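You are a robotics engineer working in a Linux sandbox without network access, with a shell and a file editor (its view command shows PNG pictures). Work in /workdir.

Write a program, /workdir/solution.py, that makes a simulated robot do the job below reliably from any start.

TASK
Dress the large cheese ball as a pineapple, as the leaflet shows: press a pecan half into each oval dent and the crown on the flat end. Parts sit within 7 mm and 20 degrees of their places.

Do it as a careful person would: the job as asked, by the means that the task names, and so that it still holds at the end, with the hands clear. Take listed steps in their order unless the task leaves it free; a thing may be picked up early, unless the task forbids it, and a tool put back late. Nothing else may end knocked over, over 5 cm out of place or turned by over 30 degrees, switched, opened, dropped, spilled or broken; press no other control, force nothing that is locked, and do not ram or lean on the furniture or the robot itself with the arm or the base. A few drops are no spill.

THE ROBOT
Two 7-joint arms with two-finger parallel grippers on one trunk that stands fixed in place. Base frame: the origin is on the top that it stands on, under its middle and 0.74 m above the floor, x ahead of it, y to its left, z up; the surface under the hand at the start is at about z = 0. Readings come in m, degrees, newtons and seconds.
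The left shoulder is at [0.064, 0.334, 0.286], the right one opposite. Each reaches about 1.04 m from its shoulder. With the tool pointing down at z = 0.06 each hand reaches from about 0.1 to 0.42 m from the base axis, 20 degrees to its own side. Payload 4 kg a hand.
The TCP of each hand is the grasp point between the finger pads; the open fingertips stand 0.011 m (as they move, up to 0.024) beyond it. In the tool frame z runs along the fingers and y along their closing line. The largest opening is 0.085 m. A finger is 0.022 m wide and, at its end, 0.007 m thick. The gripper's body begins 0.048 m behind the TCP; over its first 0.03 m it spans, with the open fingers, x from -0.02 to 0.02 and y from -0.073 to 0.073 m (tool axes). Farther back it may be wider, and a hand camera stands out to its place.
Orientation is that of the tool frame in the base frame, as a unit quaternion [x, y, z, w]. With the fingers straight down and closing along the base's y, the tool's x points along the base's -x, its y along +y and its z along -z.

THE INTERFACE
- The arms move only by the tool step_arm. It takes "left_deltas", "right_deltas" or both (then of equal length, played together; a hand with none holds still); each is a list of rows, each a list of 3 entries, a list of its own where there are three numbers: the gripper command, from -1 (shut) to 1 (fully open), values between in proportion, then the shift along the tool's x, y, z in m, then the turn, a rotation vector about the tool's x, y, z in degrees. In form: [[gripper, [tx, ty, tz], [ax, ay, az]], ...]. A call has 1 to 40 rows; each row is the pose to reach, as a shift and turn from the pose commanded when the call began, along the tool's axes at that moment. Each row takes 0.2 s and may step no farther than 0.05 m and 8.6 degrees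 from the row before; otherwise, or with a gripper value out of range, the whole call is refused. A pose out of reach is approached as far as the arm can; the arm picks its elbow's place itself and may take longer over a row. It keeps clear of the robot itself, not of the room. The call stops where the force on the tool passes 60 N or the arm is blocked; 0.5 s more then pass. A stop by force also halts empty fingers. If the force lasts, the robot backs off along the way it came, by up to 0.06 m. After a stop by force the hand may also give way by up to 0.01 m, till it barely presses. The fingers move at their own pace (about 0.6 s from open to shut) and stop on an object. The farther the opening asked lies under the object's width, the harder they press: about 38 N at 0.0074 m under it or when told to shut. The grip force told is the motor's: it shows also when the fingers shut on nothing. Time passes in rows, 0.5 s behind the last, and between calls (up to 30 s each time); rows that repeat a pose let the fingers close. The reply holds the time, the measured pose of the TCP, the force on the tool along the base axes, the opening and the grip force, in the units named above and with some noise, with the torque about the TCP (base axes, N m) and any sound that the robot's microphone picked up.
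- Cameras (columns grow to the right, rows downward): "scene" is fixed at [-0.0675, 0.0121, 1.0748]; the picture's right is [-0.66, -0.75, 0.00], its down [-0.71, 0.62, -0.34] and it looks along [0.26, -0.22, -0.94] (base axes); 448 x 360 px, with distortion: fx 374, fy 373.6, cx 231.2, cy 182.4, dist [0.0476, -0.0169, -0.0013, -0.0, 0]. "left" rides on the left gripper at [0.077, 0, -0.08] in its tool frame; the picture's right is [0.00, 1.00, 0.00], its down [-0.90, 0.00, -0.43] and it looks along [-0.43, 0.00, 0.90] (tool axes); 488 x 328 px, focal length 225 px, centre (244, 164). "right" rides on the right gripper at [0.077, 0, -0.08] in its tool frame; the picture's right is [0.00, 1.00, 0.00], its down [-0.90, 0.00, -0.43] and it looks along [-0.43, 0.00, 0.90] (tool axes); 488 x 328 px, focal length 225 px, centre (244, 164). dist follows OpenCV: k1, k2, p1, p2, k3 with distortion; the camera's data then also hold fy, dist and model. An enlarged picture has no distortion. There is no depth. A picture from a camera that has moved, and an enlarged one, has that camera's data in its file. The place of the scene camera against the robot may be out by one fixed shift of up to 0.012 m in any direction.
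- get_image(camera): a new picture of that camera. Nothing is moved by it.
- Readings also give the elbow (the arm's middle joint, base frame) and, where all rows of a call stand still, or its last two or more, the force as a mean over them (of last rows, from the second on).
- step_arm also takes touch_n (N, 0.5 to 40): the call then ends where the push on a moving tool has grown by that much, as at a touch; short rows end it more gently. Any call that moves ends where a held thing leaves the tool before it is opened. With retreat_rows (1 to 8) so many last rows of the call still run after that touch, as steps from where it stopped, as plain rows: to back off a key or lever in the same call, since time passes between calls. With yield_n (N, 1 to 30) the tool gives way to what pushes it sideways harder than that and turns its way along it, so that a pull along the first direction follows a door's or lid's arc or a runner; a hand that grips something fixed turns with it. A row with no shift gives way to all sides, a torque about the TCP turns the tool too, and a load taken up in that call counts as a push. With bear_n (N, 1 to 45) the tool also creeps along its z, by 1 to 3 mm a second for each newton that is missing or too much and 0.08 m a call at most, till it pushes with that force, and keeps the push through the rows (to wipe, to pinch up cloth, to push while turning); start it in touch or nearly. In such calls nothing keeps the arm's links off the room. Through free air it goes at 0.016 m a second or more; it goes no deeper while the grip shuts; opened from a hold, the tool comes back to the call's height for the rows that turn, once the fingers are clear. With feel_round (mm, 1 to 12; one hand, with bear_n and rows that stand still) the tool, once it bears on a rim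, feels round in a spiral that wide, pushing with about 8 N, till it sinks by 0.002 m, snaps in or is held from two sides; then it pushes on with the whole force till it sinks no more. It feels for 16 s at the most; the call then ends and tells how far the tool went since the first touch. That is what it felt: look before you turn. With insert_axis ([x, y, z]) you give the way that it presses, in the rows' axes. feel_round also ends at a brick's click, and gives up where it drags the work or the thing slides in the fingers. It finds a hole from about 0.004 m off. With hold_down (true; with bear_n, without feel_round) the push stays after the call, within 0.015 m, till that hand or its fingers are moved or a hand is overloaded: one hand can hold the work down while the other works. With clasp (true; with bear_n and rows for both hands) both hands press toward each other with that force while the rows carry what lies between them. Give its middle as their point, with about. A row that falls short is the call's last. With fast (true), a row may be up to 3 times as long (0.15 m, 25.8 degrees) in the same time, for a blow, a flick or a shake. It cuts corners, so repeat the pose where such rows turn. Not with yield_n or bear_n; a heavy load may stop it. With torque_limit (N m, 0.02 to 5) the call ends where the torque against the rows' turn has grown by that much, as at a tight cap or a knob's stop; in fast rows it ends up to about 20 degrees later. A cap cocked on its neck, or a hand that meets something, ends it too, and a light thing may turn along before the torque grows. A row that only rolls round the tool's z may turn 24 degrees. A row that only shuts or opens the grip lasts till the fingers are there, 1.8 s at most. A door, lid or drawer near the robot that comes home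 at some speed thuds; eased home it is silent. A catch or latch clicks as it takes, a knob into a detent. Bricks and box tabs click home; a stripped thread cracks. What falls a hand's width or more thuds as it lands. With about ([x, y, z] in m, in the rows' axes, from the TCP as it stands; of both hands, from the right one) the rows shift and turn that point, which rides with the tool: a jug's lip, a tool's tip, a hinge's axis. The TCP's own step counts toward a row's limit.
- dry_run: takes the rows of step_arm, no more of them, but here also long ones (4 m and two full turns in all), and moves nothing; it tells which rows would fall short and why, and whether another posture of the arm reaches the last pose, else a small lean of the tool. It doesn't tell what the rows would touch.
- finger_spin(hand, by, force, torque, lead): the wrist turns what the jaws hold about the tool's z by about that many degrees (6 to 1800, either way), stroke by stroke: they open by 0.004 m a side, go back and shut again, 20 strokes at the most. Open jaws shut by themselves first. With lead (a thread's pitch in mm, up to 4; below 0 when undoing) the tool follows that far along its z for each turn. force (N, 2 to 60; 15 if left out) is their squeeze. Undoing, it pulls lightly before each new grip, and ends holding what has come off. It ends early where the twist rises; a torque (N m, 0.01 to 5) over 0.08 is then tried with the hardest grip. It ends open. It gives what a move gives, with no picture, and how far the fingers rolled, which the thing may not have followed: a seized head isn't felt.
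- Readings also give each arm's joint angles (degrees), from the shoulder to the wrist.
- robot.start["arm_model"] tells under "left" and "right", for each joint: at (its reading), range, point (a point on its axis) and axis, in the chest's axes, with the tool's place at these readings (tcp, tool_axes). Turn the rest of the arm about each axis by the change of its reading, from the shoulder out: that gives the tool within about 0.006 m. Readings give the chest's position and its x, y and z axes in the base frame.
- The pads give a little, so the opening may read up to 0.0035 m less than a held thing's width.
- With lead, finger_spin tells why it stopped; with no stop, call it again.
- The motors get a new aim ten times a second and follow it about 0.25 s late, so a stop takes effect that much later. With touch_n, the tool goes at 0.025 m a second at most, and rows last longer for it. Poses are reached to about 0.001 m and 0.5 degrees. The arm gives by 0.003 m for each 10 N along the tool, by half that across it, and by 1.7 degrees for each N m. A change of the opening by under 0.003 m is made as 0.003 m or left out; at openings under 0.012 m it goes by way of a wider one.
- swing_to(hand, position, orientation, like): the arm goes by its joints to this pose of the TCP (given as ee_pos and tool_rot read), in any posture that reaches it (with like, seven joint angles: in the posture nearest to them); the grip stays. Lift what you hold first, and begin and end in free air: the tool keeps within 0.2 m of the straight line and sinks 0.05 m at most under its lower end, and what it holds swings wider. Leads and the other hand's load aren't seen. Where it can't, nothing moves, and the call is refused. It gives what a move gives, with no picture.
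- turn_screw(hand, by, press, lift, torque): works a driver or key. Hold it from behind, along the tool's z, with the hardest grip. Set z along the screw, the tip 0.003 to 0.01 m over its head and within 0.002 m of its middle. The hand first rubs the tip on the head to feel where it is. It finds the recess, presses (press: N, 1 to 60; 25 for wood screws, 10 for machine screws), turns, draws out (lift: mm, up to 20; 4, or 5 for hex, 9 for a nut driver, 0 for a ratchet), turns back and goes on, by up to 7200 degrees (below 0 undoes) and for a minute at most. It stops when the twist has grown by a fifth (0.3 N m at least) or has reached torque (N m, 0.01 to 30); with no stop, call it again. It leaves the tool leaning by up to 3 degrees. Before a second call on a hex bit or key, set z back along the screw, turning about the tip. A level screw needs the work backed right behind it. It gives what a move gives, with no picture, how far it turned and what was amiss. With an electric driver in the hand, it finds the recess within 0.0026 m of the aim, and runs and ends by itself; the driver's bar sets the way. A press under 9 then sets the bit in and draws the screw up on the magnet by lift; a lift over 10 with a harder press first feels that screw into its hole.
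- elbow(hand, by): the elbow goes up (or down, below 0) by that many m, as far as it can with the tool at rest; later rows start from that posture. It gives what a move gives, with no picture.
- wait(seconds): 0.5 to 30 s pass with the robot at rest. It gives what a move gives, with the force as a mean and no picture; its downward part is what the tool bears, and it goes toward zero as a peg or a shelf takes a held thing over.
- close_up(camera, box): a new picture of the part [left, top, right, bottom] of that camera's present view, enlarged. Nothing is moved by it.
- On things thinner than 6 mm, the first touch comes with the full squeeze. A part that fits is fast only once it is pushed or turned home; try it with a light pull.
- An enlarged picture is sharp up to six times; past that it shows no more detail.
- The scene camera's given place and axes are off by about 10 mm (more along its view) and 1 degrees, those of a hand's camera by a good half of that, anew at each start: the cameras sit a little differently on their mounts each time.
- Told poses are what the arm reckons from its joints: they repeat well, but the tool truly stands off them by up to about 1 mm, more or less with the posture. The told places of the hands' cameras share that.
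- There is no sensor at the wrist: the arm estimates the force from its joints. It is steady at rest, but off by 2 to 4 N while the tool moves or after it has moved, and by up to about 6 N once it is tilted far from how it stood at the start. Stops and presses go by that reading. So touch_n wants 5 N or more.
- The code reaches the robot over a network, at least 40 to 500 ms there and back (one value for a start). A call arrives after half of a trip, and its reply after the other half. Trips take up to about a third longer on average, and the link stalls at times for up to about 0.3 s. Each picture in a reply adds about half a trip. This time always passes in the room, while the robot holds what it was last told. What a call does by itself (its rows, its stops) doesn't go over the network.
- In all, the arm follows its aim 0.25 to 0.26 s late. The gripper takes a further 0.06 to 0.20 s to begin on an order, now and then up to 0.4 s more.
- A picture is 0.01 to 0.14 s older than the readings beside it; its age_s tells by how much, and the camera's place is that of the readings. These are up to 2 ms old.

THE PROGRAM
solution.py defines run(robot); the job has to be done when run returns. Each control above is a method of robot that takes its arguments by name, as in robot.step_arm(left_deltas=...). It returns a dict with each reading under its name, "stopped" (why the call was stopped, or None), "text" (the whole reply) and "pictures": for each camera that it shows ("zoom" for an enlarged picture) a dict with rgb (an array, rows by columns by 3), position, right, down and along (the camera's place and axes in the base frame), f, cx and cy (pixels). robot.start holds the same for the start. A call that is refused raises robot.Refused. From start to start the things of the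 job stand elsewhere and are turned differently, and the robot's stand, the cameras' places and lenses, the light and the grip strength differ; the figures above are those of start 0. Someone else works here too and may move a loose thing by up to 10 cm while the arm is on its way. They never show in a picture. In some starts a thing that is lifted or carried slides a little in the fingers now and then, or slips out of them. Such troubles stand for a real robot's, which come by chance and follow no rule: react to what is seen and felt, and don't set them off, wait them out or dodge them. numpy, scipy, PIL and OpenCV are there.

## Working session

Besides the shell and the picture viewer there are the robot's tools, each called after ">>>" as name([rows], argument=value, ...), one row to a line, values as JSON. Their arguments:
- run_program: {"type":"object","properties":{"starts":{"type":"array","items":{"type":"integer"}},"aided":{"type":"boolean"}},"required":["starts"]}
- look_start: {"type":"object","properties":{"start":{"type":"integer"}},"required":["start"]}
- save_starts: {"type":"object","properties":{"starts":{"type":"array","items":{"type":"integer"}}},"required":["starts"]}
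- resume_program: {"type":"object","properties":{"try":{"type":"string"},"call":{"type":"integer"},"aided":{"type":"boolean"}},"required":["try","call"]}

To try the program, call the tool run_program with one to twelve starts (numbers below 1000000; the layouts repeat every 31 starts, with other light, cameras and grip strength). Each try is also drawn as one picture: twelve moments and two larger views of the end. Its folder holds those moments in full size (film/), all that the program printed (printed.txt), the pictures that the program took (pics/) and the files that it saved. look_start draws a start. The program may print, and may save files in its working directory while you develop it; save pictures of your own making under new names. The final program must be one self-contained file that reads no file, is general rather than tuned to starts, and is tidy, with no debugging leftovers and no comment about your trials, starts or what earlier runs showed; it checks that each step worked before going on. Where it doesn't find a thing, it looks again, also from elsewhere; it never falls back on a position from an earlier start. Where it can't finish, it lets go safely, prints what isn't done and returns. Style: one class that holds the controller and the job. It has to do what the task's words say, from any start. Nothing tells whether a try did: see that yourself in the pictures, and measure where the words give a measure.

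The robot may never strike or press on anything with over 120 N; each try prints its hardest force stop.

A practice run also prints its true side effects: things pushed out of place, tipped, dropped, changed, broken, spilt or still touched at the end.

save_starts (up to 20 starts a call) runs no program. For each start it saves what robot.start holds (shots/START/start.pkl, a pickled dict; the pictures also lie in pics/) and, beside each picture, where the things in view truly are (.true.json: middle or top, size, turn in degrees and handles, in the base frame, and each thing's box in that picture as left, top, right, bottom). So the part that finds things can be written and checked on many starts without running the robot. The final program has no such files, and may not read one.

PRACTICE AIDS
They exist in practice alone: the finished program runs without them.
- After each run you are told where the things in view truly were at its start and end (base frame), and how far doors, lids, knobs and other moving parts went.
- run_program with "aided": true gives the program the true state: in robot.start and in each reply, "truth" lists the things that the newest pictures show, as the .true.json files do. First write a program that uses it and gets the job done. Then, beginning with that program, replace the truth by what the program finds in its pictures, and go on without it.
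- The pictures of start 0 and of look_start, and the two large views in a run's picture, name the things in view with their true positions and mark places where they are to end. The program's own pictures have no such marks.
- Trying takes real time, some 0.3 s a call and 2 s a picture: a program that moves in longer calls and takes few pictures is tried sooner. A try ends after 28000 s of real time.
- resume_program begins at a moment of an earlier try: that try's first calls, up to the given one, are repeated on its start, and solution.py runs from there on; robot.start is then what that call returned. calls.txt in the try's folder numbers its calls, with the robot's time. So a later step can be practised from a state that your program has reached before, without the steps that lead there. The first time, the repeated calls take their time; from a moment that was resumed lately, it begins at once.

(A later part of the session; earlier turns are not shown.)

```bash
cd /workdir && ls && python3 mon3.py 056 && wc -l src/*.py
```

```text
M0.npy
ballhist.py
base.py
crownfit.py
dev1.py
dev10.py
dev11.py
dev12.py
dev2.py
dev3.py
dev4.py
dev5.py
dev6.py
dev7.py
dev8.py
dev9.py
dev_base.py
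dev_exp.py
dev_log.py
dev_x.py
ed.py
hist.py
hist2.py
mk.sh
mkinsp.py
mon.py
mon2.py
mon3.py
off.py
pics
plot_layouts.py
reach.py
recon.py
recon2.py
runs
shots
sol_core.py
solution.py
src
src_044
src_051
src_055
start0
t.py
t2.py
t3.py
tools.py
tri.py
v
start0 r 10 11 12 13 v0/15+ v1/15+ v1/45- v0/60+ v1/15+ v0/15- v1/45+ v0/15+ v1/15+ v0/15- v1/45
start11  10r 11r 12 13? v0/15+ v1/15+ v0/15+ v1/15+ v0/15+ v1/15+ v0/15+ v1/15+ v0/15+ v1/15
start13  10 11 12r 13 v0/60+ v0/90[a1@3]- v1/90+ v0/60+ v1/60+ v0/60+ v1/60- v0/90- v1/90
start14  10 11 12r 13 v0/0+ v1/15 v1/15 v1/15 v1/15- v0/15+ v1/15- v0/30+ v0/45[a3@4]- v1/45
start26  10 11 12 13 v1/30+ v0/60+ v1/30+ v0/30- v1/60+ v0/60[a1@3]- v1/60+ v0/30+ v1/30+ v0/60- v1/60- v0/45
start3  10 11r 12 13 v1/0+ v0/0- v1/60+ v0/0+ v1/0+ v0/0+ v1/0+ v0/0- v1/30
start6  10 11 12 13 v0/15 v0/15+ v0/45- v1/30+ v0/15+ v1/15+ v0/15+ v1/15+ v0/15+ v1/15
start7  10 11rr 12 13 v1/0+ v0/15[a1@5]+ v1/15+ v0/15+ v1/15+ v0/15+ v1/15+ v0/15- v1/45+ v0/15- v1/45
start8  10r 11rrr 12 13 v1/15+ v0/0+ v0/30+ v1/15+ v0/0+ v1/0+ v0/0+ v0/0+ v1/0+ v0/0+ v1/15
start9 r 10 11 12 13 v0/0+ v1/0+ v0/0+ v1/0+ v0/0+ v1/0[a1@3]+ v0/15+ v1/0 v1/0 v1/0
{'F1': '0/1', 'F3': '45/60', 'F4': '19/21', 'F5': '5/5', 'loss after': '5/95', 'loss before': '0/103', 'loss placed': '0/30', 'slant0': '20/22', 'slant15': '30/36', 'slant30': '7/8', 'slant45': '2/5', 'slant60': '9/13', 'slant90': '1/3', 'v0': '35/48', 'v1': '34/39'}
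   95 src/00_head.py
   27 src/05_init.py
  502 src/10_motion.py
  122 src/20_views.py
  202 src/25_scene.py
   85 src/28_table.py
  173 src/30_pecans.py
  196 src/40_handling.py
  375 src/50_job.py
    4 src/90_run.py
 1781 total
```

```bash
cd /workdir && cat src/00_head.py src/05_init.py src/10_motion.py
```

```text
"""Dress the cheese ball as a pineapple: 14 pecan halves, row by row, then the crown.

Lengths are in metres. A pose is a pair (position, rotation matrix) in the base frame.
"""
from itertools import product

import cv2
import numpy as np
from scipy.ndimage import distance_transform_edt, gaussian_filter, map_coordinates
from scipy.optimize import least_squares
from scipy.spatial.transform import Rotation

HANDS = ("left", "right")
OTHER = {"left": "right", "right": "left"}
UP = np.array([0.0, 0.0, 1.0])
DOWN = np.diag([-1.0, 1.0, -1.0])  # fingers straight down, closing along y

# The hand.
FULL_OPENING = 0.085
CAMERA_AT = np.array([0.077, 0.0, -0.08])
CAMERA_AXES = Rotation.from_matrix(np.array([[0, 1, 0], [-0.9, 0, -0.43], [-0.43, 0, 0.9]]).T).as_matrix()
AIM_OFF_FINGERS = 11  # degrees from the tool's z to the middle of the part of the picture that the fingers leave free
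HAND_SPHERES = np.array([  # x, y, z, radius in the tool frame
    [0, 0, -0.078, 0.034], [0, 0.046, -0.088, 0.025], [0, -0.046, -0.088, 0.025],
    [0, 0, -0.128, 0.041], [0, 0, -0.165, 0.040], [0, 0, -0.205, 0.040], [0, 0, -0.250, 0.042],
    [0.080, 0, -0.104, 0.026], [-0.041, 0, -0.113, 0.024],
    [0.055, 0.024, -0.164, 0.028], [0.055, -0.024, -0.164, 0.028]])

# The mast of the robot's head, as capsules: one end, other end, radius.
MAST = [((0, 0, 0), (0, 0, 0.05), 0.054), ((-0.125, 0, 0.103), (0.075, 0, 0.103), 0.031),
        ((0, 0, 0.11), (-0.16, 0, 0.80), 0.024), ((-0.16, -0.05, 0.95), (-0.16, 0.05, 0.95), 0.16)]

# The ball in the platter's frame (x towards the flat end), in the leaflet's order.
# Each dent: x, y, z in mm, then pitch and roll of its floor in degrees.
DENTS = [(-25.6, 0, 56.6, 1.6, 0), (-67.6, 0, 54.3, -8.7, 0),
         (16.4, 0, 51.8, 12.2, 0), (-109.7, 0, 43.4, -23.0, 0),
         (-46.6, 25.8, 52.8, -3.6, -17.0), (-46.6, -25.8, 52.8, -3.6, 17.0),
         (-4.6, 25.8, 51.5, 7.1, -17.2), (-4.6, -25.8, 51.5, 7.1, 17.2),
         (-88.5, 25.7, 46.2, -15.6, -19.5), (-88.5, -25.7, 46.2, -15.6, 19.5),
         (-25.6, 48.5, 42.6, 1.9, -36.3), (-25.6, -48.5, 42.6, 1.9, 36.3),
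         (-67.4, 48.6, 39.6, -9.8, -38.8), (-67.4, -48.6, 39.6, -9.8, 38.8)]
STEEP = range(10, 14)  # a pecan slides out of these dents unless it sticks
DENT_RADII = (0.0165, 0.0100)
SEAT = (60.2, 0, 26.7, 60.0, 0)  # the round mark on the flat end
BALL_TOP = (-37, 0, 56.6, 0, 0)
BALL_CENTRE = np.array([-0.032, 0.0, 0.012])
BALL_RADII = np.array([0.107, 0.068, 0.046])
PLATTER_RADII = np.array([0.18, 0.10])
PLATTER_PROFILE = (-0.02, -0.012, -0.004, 0.002, 0.003), (0.0082, 0.0105, 0.014, 0.014, 0)  # from its rim, height
BOARD_HEIGHT = 0.008

# Solids with oval sections: both radii, then rows of height and share of the radii.
# A pecan half has x along it and z out of its grooved dome.
PECAN = ((0.0153, 0.00905),
         np.array([[-0.0045, 0.96], [-0.002, 1], [0, 1], [0.0015, 0.96], [0.003, 0.79], [0.0045, 0.5]]))
# The crown without the tips of its leaves, from the middle of the tuft by which it is held.
CROWN = ((0.019, 0.019), np.array([[-0.06, 0.72], [-0.005, 1.15], [0.026, 0.6]]))
TUFT_RADIUS = 0.027
SLANTS = {0: 0, 15: 0.3, 30: 0.6, 45: 1, 60: 1.2, 75: 2, 90: 2.4, 102: 3}  # of the fingers to its axis, with their cost
CROWN_STEPS = np.r_[0.009, 0.006, 0.004, 0.003, np.arange(0.0024, -0.009, -0.0006)]
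TIP_LIFT = 0.0032  # the fingertips stay this far above the base of a pecan that they hold
PECAN_STEPS = np.r_[0.007, 0.005, 0.0035, np.arange(0.0022, -0.004, -0.0007)]
SPLAY = 0.002  # the fingertips stand about this much wider than the opening reads
FLIP = np.diag([1.0, -1.0, -1.0])

# The leaflet leans back from its front edge, at the far side of the table.
LEAFLET_WIDTH = 0.42
LEAFLET_LENGTH = 0.30
LEAFLET_LEAN = np.radians(28.3)
TABLE = np.array([[-0.64, -0.62], [0.19, 0.62]])  # two corners, in the leaflet's frame
FREE_ROOM = np.array([[-0.73, -0.69], [0.21, 0.95]])  # walls and furniture may stand beyond this
# Its three dark drawings of the platter: place across and up the sheet, both radii, slant in degrees.
LEAFLET_DRAWINGS = [(-0.1265, 0.0615, 0.069, 0.039, 0), (0.0255, 0.0685, 0.069, 0.029, 13),
                    (0.1515, 0.190, 0.045, 0.019, 14)]

# The map of the table.
CELL = 0.01
GRID = np.moveaxis(np.mgrid[-0.3:1.0:CELL, -1.0:1.0:CELL, 0:1], 0, -1)[:, :, 0]

# Seconds after which the robot gives up.
TIME_FOR_PECANS = 4500
TIME_FOR_CROWN = 1000
TIME_FOR_REPAIRS = 1500

# What a pixel can show.
UNSEEN, ELSE, WOOD, WHITE, BLUE, CHEESE, NUT, GREEN = range(8)


class Setback(Exception):
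    """A step could not be done as planned."""


class PineappleDresser:
    """Controls both arms and does the job."""


    def __init__(self, robot):
        self.robot = robot
        self.state = robot.start
        self.random = np.random.default_rng(1)
        self.chain = {hand: self.read_chain(hand) for hand in HANDS}
        self.aim = {hand: self.pose(hand) for hand in HANDS}
        self.opening = {hand: FULL_OPENING for hand in HANDS}
        self.mount_error = {camera: np.zeros(6) for camera in HANDS + ("scene",)}
        self.wood = {}  # each camera's colour of the table, as its white balance
        self.calibrated = False
        self.hands = HANDS  # those whose cameras can be trusted
        self.active = "left"  # the hand that is not parked
        self.held = None  # what the active hand holds, in which grip, and how often it may still go to the ball
        self.refused = []  # postures that a swing could not pass
        self.leaflet = None  # pose of the middle of its front edge, x towards the wall
        self.platter = None  # pose of its middle on the table
        self.crown = None  # pose of the crown, unless it is held or lost
        self.pecans = []  # where loose pecans were last seen
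        self.tried = []  # where a thing was to be taken or put down
        self.dropped = None  # where a thing last slipped out of the fingers
        self.ground = np.full(GRID.shape[:2], UNSEEN)  # what each cell of the table showed
        self.bare = np.zeros(GRID.shape[:2])  # how far round each cell the table is bare
        self.filled = set()  # the dents that hold a pecan
        self.crowned = False
        self.deadline = TIME_FOR_PECANS

    # ------------------------------------------------------------------ geometry

    @staticmethod
    def turn(axes, degrees):
        return Rotation.from_euler(axes, degrees, degrees=True).as_matrix()

    @staticmethod
    def unit(v):
        return v / np.linalg.norm(v, axis=-1, keepdims=True)

    @staticmethod
    def heading(v):
        return np.degrees(np.arctan2(v[1], v[0]))

    @staticmethod
    def angle(a, b):
        """Degrees between two unit vectors."""
        return np.degrees(np.arccos(np.clip(a @ b, -1, 1)))

    @staticmethod
    def twist(a, b):
        """Degrees between two orientations."""
        return np.degrees(np.arccos(np.clip(((a * b).sum() - 1) / 2, -1, 1)))

    @staticmethod
    def to_segment(points, a, b):
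        a, along = np.asarray(a, float), np.subtract(b, a)
        share = np.clip((points - a) @ along / max(along @ along, 1e-12), 0, 1)
        return np.linalg.norm(points - a - share[..., None] * along, axis=-1)

    @staticmethod
    def tip_reach(opening):
        """How far the fingertips stand beyond the TCP at this opening."""
        return 0.0238 - 0.0571 * (1 - np.sqrt(1 - ((opening / 2 - 0.0046) / 0.0571) ** 2))

    @staticmethod
    def backed(pose, distance):
        """The pose drawn back along the fingers."""
        return pose[0] - distance * pose[1][:, 2], pose[1]

    @staticmethod
    def placed(frame, pose):
        """A pose given in this frame, in the frame's own surroundings."""
        return frame[0] + frame[1] @ pose[0], frame[1] @ pose[1]

    @staticmethod
    def reach(solid, directions):
        """How far a solid reaches from its middle along each of these directions of its own frame."""
        radii, profile = solid
        wide = np.hypot(radii[0] * directions[..., 0], radii[1] * directions[..., 1])
        return (wide[..., None] * profile[:, 1] + directions[..., 2:] * profile[:, 0]).max(-1)

    @staticmethod
    def upright(axis):
        """An orientation with its z along this axis."""
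        return Rotation.align_vectors([axis], [UP])[0].as_matrix()

    def leanings(self, degrees, count=8):
        """Orientations whose z leans this far from the vertical, to all sides."""
        return [self.turn("zyz", [-side, degrees, side]) for side in np.arange(count if degrees else 1) * 360 / count]

    def on_ball(self, place):
        """The pose of a dent or of the crown's seat, with z along its outward normal."""
        origin, axes = self.platter
        return origin + axes @ (np.array(place[:3]) / 1000), axes @ self.turn("yx", place[3:])

    # ------------------------------------------------------------------ kinematics

    def read_chain(self, hand):
        model, chest = self.robot.start["arm_model"][hand], np.array(self.robot.start["chest position"])
        axis = self.unit(np.array(model["axis"]))
        skew = np.array([np.cross(np.eye(3), a) for a in axis])
        limits = np.radians(model["range"])
        limits[1, 0], limits[2] = -0.6, (-2.1, 2.1)  # the elbow stays up and in front, where swings keep to their plan
        limits[5, 0] = 0  # the wrist bends one way only, since a swing may not pass its straight position
        return {"at": np.radians(model["at"]), "limits": limits, "axis": axis,
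                "skew": skew, "skew2": skew @ skew, "point": np.array(model["point"]) + chest,
                "tcp": np.array(model["tcp"]) + chest,
                "tool": Rotation.from_matrix(np.array(model["tool_axes"]).T).as_matrix()}

    def forward(self, hand, q):
        """TCP, tool axes, joint points and joint axes for each row of joint angles."""
        chain, q = self.chain[hand], np.atleast_2d(q)
        change = (q - chain["at"])[..., None, None]
        turns = np.eye(3) + np.sin(change) * chain["skew"] + (1 - np.cos(change)) * chain["skew2"]
        rot, shift = np.broadcast_to(np.eye(3), (len(q), 3, 3)), np.zeros((len(q), 3))
        points, axes = np.empty((len(q), 7, 3)), np.empty((len(q), 7, 3))
        for i in range(7):
            points[:, i] = rot @ chain["point"][i] + shift
            axes[:, i] = rot @ chain["axis"][i]
            rot = rot @ turns[:, i]
            shift = points[:, i] - rot @ chain["point"][i]
        return rot @ chain["tcp"] + shift, rot @ chain["tool"], points, axes

    def inverse(self, hand, pose, q, steps):
        """Damped least squares from each row of q; also tells which rows reach the pose."""
        q = np.array(q, ndmin=2)
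        for _ in range(steps):
            tcp, tool, points, axes = self.forward(hand, q)
            twist = Rotation.from_matrix(pose[1] @ tool.transpose(0, 2, 1)).as_rotvec()
            error = np.c_[pose[0] - tcp, 0.3 * twist]
            if np.abs(error).max() < 1e-4:
                break
            jac = np.concatenate([np.cross(axes, tcp[:, None] - points), 0.3 * axes], 2)
            gram = jac.transpose(0, 2, 1) @ jac + 1e-4 * np.eye(6)
            step = (jac @ np.linalg.solve(gram, error[..., None]))[..., 0]
            q += step * np.minimum(1, 0.4 / (np.abs(step).max(1) + 1e-9))[:, None]
        return q, np.linalg.norm(error, axis=1) < 1e-3

    def seeds(self, hand, pose):
        """Rough postures for a pose: the elbow swung about the shoulder-wrist line, the shoulder bent either way."""
        chain = self.chain[hand]
        shoulder, wrist = chain["point"][1], pose[0] - 0.309 * pose[1][:, 2]
        span = np.linalg.norm(wrist - shoulder)
        if not 0.22 < span < 0.733:
            return np.empty((0, 7))
        line = (wrist - shoulder) / span
        along = (0.421 ** 2 - 0.314 ** 2 + span ** 2) / (2 * span)
        side = self.unit(np.cross(line, UP + [1e-3, 0, 0]))
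        swivel = np.radians(np.arange(-88, 89, 11))[:, None]
        elbow = shoulder + along * line + np.sqrt(0.421 ** 2 - along ** 2) * (
            np.cos(swivel) * np.cross(side, line) + np.sin(swivel) * side)
        upper, fore = self.unit(elbow - shoulder), self.unit(wrist - elbow)
        upper, fore = np.tile(upper, (2, 1)), np.tile(fore, (2, 1))
        fingers = np.broadcast_to(pose[1][:, 2], upper.shape)
        q = np.zeros((len(upper), 7))
        links = (np.broadcast_to(UP, upper.shape), upper, fore, fingers)
        for k, sign in enumerate((np.repeat([[1], [-1]], len(swivel), 0), 1, 1)):
            axes = self.forward(hand, q)[3]
            q[:, 2 * k] = self.angle_about(axes[:, 2 * k + 1], sign * np.cross(links[k], links[k + 1]), axes[:, 2 * k])
            axes = self.forward(hand, q)[3]
            q[:, 2 * k + 1] = self.angle_about(links[k], links[k + 1], axes[:, 2 * k + 1])
        _, tool, _, axes = self.forward(hand, q)
        q[:, 6] = self.angle_about(tool[:, :, 0], np.broadcast_to(pose[1][:, 0], upper.shape), axes[:, 6])
        return q

    @staticmethod
    def angle_about(a, b, axis):
        """Radians that turn a onto b about the axis, row by row."""
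        flat = (a * b).sum(1) - (a * axis).sum(1) * (b * axis).sum(1)
        return np.arctan2((np.cross(a, b) * axis).sum(1), flat)

    def joint_room(self, hand, q):
        """Degrees to the nearest joint limit or, roughly, to a singular posture."""
        limits, (tcp, _, points, axes) = self.chain[hand]["limits"], self.forward(hand, q)
        jac = np.concatenate([np.cross(axes, tcp[:, None] - points), 0.3 * axes], 2)
        weakest = np.sqrt(np.abs(np.linalg.eigvalsh(jac.transpose(0, 2, 1) @ jac)[:, 0]))
        return np.minimum(np.degrees(np.minimum(q - limits[:, 0], limits[:, 1] - q)).min(-1), 400 * (weakest - 0.035))

    # ------------------------------------------------------------------ clearance

    def body(self, hand, q, opening):
        """The arm as spheres: 8 for the fingers and their load, then hand, wrist, forearm, elbow and upper arm."""
        tcp, tool, points, axes = self.forward(hand, q)
        half, tip = opening / 2, self.tip_reach(opening)
        fingers = [[0, s * y, z, r] for y, z, r in ((half + 0.002, tip - 0.011, 0.012),
                                                    (half + 0.008, tip - 0.036, 0.015),
                                                    (half + 0.018, tip - 0.062, 0.022)) for s in (1, -1)]
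        load = [[0, 0, tip - 0.005, 0.005]] * 2
        if self.held and self.held["hand"] == hand and self.held["solid"] is CROWN:
            load = [[0, 0, 0, 0.035], [*(-0.045 * self.held["grip"]["pose"][1][2]), 0.02]]
        local = np.r_[fingers, load, HAND_SPHERES]
        centres = [tcp[:, None] + local[:, :3] @ tool.transpose(0, 2, 1)]
        radii = list(local[:, 3])
        for joint, inner, width, count, radius in ((5, 3, 0.018, 5, 0.044), (3, 1, 0.030, 7, 0.050)):
            centres.append(points[:, joint, None] + np.array([[width], [-width]]) * axes[:, joint, None])
            share = np.arange(1, count + 1)[:, None] / (count + 1)
< truncated lines 290-339 >
...       return np.minimum(self.to_segment(points, foot, foot + 0.25 * UP) - 0.052,
                          np.linalg.norm(points - shoulder, axis=-1) - 0.072)

    def clearance(self, hand, q, opening, working=False, beside=None):
        """The least gap around the arm. Working fingers may come close to the work.

        beside is the posture of the other arm; without it only that arm's column counts.
        """
        centres, radii = self.body(hand, q, opening)
        work = self.to_low_things(centres)
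        if working:
            work[:, :8] = 1.0
        gap = np.minimum(np.minimum(work, self.to_fixtures(centres)), self.to_column(OTHER[hand], centres))
        gap[:, :-7] = np.minimum(gap[:, :-7], self.to_column(hand, centres[:, :-7]))
        folded = np.linalg.norm(centres[:, :21, None] - centres[:, None, -9:], axis=-1) - radii[-9:]
        gap[:, :21] = np.minimum(gap[:, :21], folded.min(-1))
        if beside is not None:
            others, sizes = self.body(OTHER[hand], beside, self.opening[OTHER[hand]])
            gap = np.minimum(gap, (np.linalg.norm(centres[:, :, None] - others, axis=-1) - sizes).min(-1) - 0.012)
        return (gap - radii).min(1)

    # ------------------------------------------------------------------ planning

    def joints(self, hand):
        return np.radians(self.state[hand + "_joint angles"])

    @staticmethod
    def between(start, end, step=0.04, degrees=8.0):
        """Evenly spaced poses on the straight way from start to end."""
        twist = Rotation.from_matrix(start[1].T @ end[1]).as_rotvec()
        count = int(np.ceil(max(np.linalg.norm(end[0] - start[0]) / step,
                                np.degrees(np.linalg.norm(twist)) / degrees, 1e-6)))
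        return [(start[0] + share * (end[0] - start[0]), start[1] @ Rotation.from_rotvec(share * twist).as_matrix())
                for share in np.arange(1, count + 1) / count]

    def follow(self, hand, q, poses, opening, beside=None):
        """Track straight moves through the poses from each posture; gives the least gap and joint room."""
        gap, room = np.ones(len(q)), np.full(len(q), 180.0)
        for start, end in zip(poses, poses[1:]):
            for pose in self.between(start, end, 0.035, 14.0):
                moved, reached = self.inverse(hand, pose, q, 5)
                smooth = reached & (np.abs(moved - q).max(1) < 0.6)
                q = moved
                gap = np.minimum(gap, self.clearance(hand, q, opening, True, beside))
                room = np.minimum(room, np.where(smooth, self.joint_room(hand, q), -1))
        return gap, room

    def plan(self, hand, poses, opening=None, start=None):
        """The best posture at poses[0] from which straight moves lead through the rest.

        Gives a dict with the hand, the poses, the posture and its cost, or None.
        """
        opening = self.opening[hand] if opening is None else opening
        start = self.joints(hand) if start is None else start
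        seeds = self.seeds(hand, poses[0])
        if not len(seeds):
            return None
        seeds = seeds[self.joint_room(hand, seeds) > 0]
        q, reached = self.inverse(hand, poses[0], np.r_[[start], seeds], 12)
        q = q[reached & (self.joint_room(hand, q) > 9)]
        if len(q):
            gap = self.clearance(hand, q, opening)
            q, gap = q[gap > 0.008], gap[gap > 0.008]
        if not len(q):
            return None
        later_gap, room = self.follow(hand, q, poses, opening)
        gap, room = np.minimum(gap, later_gap), np.minimum(room, self.joint_room(hand, q))
        change = np.abs(q - start) * [1, 1, 1, 1, 0.8, 0.8, 0.6]
        cost = (change.max(1) + 0.2 * change.sum(1) + 4 * (0.71 - self.forward(hand, q)[2][:, 3, 2])
                + 100 * np.maximum(0, 0.02 - gap) + 0.15 * np.maximum(0, 16 - room) + 0.7 * (q[:, 1] < 0)
                + 3 * self.refusals_near(q, 0.25))
        cost[(gap < 0.004) | (room < 5)] = np.inf
        best = cost.argmin()
        if np.isinf(cost[best]):
            return None
        return {"hand": hand, "poses": poses, "q": q[best], "cost": cost[best], "gap": gap[best]}

    def refusals_near(self, q, radians):
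        return (np.abs(q[:, None] - np.reshape(self.refused, (-1, 7))).max(-1) < radians).sum(1)

    @staticmethod
    def cheapest(plans):
        return min((plan for plan in plans if plan), key=lambda plan: plan["cost"], default=None)

    def route(self, hand, goal):
        """Joint waypoints from the present posture to the goal (RRT-connect with shortcuts), or None."""
        start, beside, opening = self.joints(hand), self.joints(OTHER[hand]), self.opening[hand]
        ends = np.array([start, goal])
        end_gaps, end_rooms = self.clearance(hand, ends, opening, beside=beside), self.joint_room(hand, ends)
        highest = max(-0.35, self.forward(hand, ends)[1][:, 2, 2].max() + 0.1)  # the fingers keep pointing down

        def free_part(a, b):
            q = np.linspace(a, b, int(np.abs(b - a).max() / 0.035) + 2)
            away = np.abs(q[:, None] - ends).max(-1)
            gap = np.minimum(0.028, (end_gaps - 0.002 + 0.05 * away).min(1))
            room = np.minimum(3, (end_rooms - 4 + 5 * away).min(1))
            blocked = np.flatnonzero((self.clearance(hand, q, opening, beside=beside) < gap)
                                     | (self.joint_room(hand, q) < room) | (self.forward(hand, q)[1][:, 2, 2] > highest)
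                                     | (self.refusals_near(q, 0.12) > 0) & (away.min(1) > 0.2))
            return (b, True) if not len(blocked) else (q[max(blocked[0] - 2, 0)], False)

        if free_part(start, goal)[1]:
            return [goal]
        limits = self.chain[hand]["limits"] + [0.2, -0.2]
        trees = [[(start, None)], [(goal, None)]]
        for attempt in range(1500):
            spread = 0.25 + attempt / 300
            target = start + self.random.uniform() * (goal - start) + self.random.normal(0, spread, 7)
            target = np.clip(target, limits[:, 0], limits[:, 1])
            for tree in trees if attempt % 2 else trees[::-1]:
                nearest = min(tree, key=lambda node: np.abs(node[0] - target).sum())
                target, joined = free_part(nearest[0], target)
                tree.append((target, nearest))
            if joined:
                break
        else:
            return None
        halves = [[], []]
        for half, tree in zip(halves, trees):
            node = tree[-1]
            while node:
                half.append(node[0])
                node = node[1]
        path = halves[0][::-1] + halves[1][1:]
        path = [a + share * (b - a) for a, b in zip(path, path[1:]) for share in (0, 1 / 3, 2 / 3)] + [goal]
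        waypoints, here = [], 0
        while here < len(path) - 1:
            here = next(k for k in range(len(path) - 1, here, -1)
                        if k == here + 1 or free_part(path[here], path[k])[1])
            waypoints.append(path[here])
        return waypoints

    def hops(self, hand, a, b):
        """Split a joint move into hops in which the tool stays near a straight line."""
        tcp = self.forward(hand, np.linspace(a, b, 12))[0]
        sag = min(tcp[0, 2], tcp[-1, 2]) - tcp[:, 2].min()
        if np.abs(b - a).max() < 1.6 and sag < 0.025 and self.to_segment(tcp, tcp[0], tcp[-1]).max() < 0.1:
            return [b]
        return self.hops(hand, a, (a + b) / 2) + self.hops(hand, (a + b) / 2, b)

    # ------------------------------------------------------------------ moving

    def pose(self, hand):
        return (np.array(self.state[hand + "_ee_pos"]),
                Rotation.from_quat(self.state[hand + "_tool_rot"]).as_matrix())

    def swing(self, hand, pose, q):
        try:
            self.state = self.robot.swing_to(hand=hand, position=pose[0].tolist(), like=np.degrees(q).tolist(),
                                             orientation=Rotation.from_matrix(pose[1]).as_quat().tolist())
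        except self.robot.Refused as refusal:
            self.refused += [q, (q + self.joints(hand)) / 2]
            raise Setback(f"swing refused: {refusal}") from refusal
        self.aim[hand] = pose
        self.check_arrival(hand, 0.004)
        if np.abs(self.joints(hand) - q).max() > 0.6:
            raise Setback(f"the {hand} arm took another posture")

    def is_holding(self, hand):
        return self.state[hand + "_grip_width"] > self.opening[hand] + 0.0009

    def check_arrival(self, hand, within):
        position, axes = self.pose(hand)
        if self.held and not self.is_holding(self.held["hand"]):
            self.held, self.dropped, self.aim[hand] = None, self.pose(self.active)[0] * [1, 1, 0], (position, axes)
            self.map_ground(self.dropped, 0.2, UNSEEN)
            raise Setback("it slipped out of the fingers")
        off = np.linalg.norm(position - self.aim[hand][0])
        if self.state["stopped"] or off > within or self.twist(axes, self.aim[hand][1]) > 3.5:
            self.aim[hand] = position, axes
            raise Setback(f"the {hand} hand did not arrive: {self.state['stopped'] or 'it fell short'}")

    def go(self, plan):
        """Bring the arm to the first pose of a plan, with the other arm out of its way."""
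        hand, goal = plan["hand"], plan["q"]
        gap = self.least_gap(plan, self.joints(OTHER[hand]))
        if self.active == OTHER[hand] or gap < 0.025 and gap < self.least_gap(plan) - 0.004:
            self.park(OTHER[hand], plan)
        self.active = hand
        waypoints = self.route(hand, goal)
        if waypoints is None:
            self.park(OTHER[hand], plan)
            waypoints = self.route(hand, goal)
        self.travel(hand, waypoints, plan["poses"][0])

    def travel(self, hand, waypoints, pose):
        if waypoints is None:
            raise Setback(f"no free way for the {hand} arm")
        path = [self.joints(hand)] + waypoints
        hops = [q for a, b in zip(path, path[1:]) for q in self.hops(hand, a, b)]
        for q in hops[:-1]:
            tcp, tool = self.forward(hand, q)[:2]
            self.swing(hand, (tcp[0], tool[0]), q)
        self.swing(hand, pose, hops[-1])

    def least_gap(self, plan, beside=None):
        """The least gap all through a plan, with the other arm in the posture beside."""
        hand, q, opening = plan["hand"], plan["q"][None], self.opening[plan["hand"]]
        return min(self.clearance(hand, q, opening, True, beside)[0],
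                   self.follow(hand, q, plan["poses"], opening, beside)[0][0])

    def park(self, hand, wanted=None):
        """Fold the arm up beside its column, where it leaves room for the other arm's plan."""
        side, shoulder = (1 if hand == "left" else -1), self.chain[hand]["point"][1]
        plans = []
        for bearing, penalty in ((75, 0), (105, 0.5), (45, 1), (135, 2), (10, 3), (-25, 4)):
            outward = self.turn("z", side * bearing)
            position = shoulder + outward @ [0.28, 0, 0.07]
            plan = self.cheapest(self.plan(hand, [(position, outward @ self.turn("z", roll) @ DOWN)])
                                 for roll in (0, 90, -90, 180))
            if plan and plan["gap"] > 0.03:
                gap = self.least_gap(wanted, plan["q"]) if wanted else 1
                if gap > 0.003:
                    plans.append(dict(plan, cost=plan["cost"] + 1.5 * penalty + 1000 * max(0, 0.025 - gap)))
        for plan in sorted(plans, key=lambda plan: plan["cost"]):
            waypoints = self.route(hand, plan["q"])
            if waypoints:
                return self.travel(hand, waypoints, plan["poses"][0])
        raise Setback(f"nowhere to park the {hand} arm")

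    def glide(self, hand, *poses, opening=None, step=0.03, rest=1, within=0.003, **options):
        """Move straight through the poses, then rest for some rows; without poses only the fingers move."""
        if opening is not None:
            self.opening[hand] = opening
        start = self.aim[hand]
        path = [p for a, b in zip((start,) + poses, poses) for p in self.between(a, b, step)]
        path += [poses[-1] if poses else start] * rest
        command = 2 * self.opening[hand] / FULL_OPENING - 1
        for first in range(0, len(path), 40):
            origin, axes = self.aim[hand]
            part = path[first:first + 40]
            rows = [[command, (axes.T @ (position - origin)).tolist(),
                     Rotation.from_matrix(axes.T @ tool).as_rotvec(degrees=True).tolist()] for position, tool in part]
            try:
                self.state = self.robot.step_arm(**{hand + "_deltas": rows}, **options)
            except self.robot.Refused as refusal:
                raise Setback(f"move refused: {refusal}") from refusal
            self.aim[hand] = part[-1]
            self.check_arrival(hand, within)

    def set_opening(self, hand, opening):
        if abs(opening - self.opening[hand]) > 1e-4:
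            self.glide(hand, opening=opening, rest=4, within=0.012)
        return self.state[hand + "_grip_width"]

    def grasp(self, hand, width):
        """Close the fingers on a thing of about this width, no harder than needed: a hard grip squashes a pecan."""
        for opening in width - np.array([0.0046, 0.0059, 0.0072, 0.0085]):
            if self.opening[hand] < opening + 0.0035:
                self.set_opening(hand, opening + 0.0055)
            if self.set_opening(hand, opening) > opening + 0.0017:
                return
        raise Setback("the fingers closed on nothing")

    def feel_to(self, hand, pose):
        """Move slowly to the pose; tells whether the hand got there without meeting anything."""
        held = self.held
        try:
            self.glide(hand, pose, touch_n=10)
        except Setback:
            if held is not self.held:
                raise
            return False
        return True

    def press(self, hand, pose, normal, heights, force, lag=0.006):
        """Step down through these heights over the pose till the push has grown by force or the hand lags behind.

        Tells whether that happened. Well above the pose it takes a clearer push, since the reading wanders.
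        """
        pushes = []
        for height in heights:
            self.glide(hand, (pose[0] + height * normal, pose[1]), rest=3, within=0.012)
            pushes.append(normal @ self.state[hand + "_contact_force"])
            if (pushes[-1] - np.median(pushes[:3]) > force + 1500 * max(0, height - 0.0015)
                    or (self.pose(hand)[0] - self.aim[hand][0]) @ normal > lag):
                return True
        return False

    def withdraw(self, hand, *poses):
        """Back away from the work through the poses, also where such a move is stopped once."""
        for pose in poses:
            try:
                self.glide(hand, pose, within=0.012)
            except Setback:
                self.glide(hand, pose, within=0.012)
```

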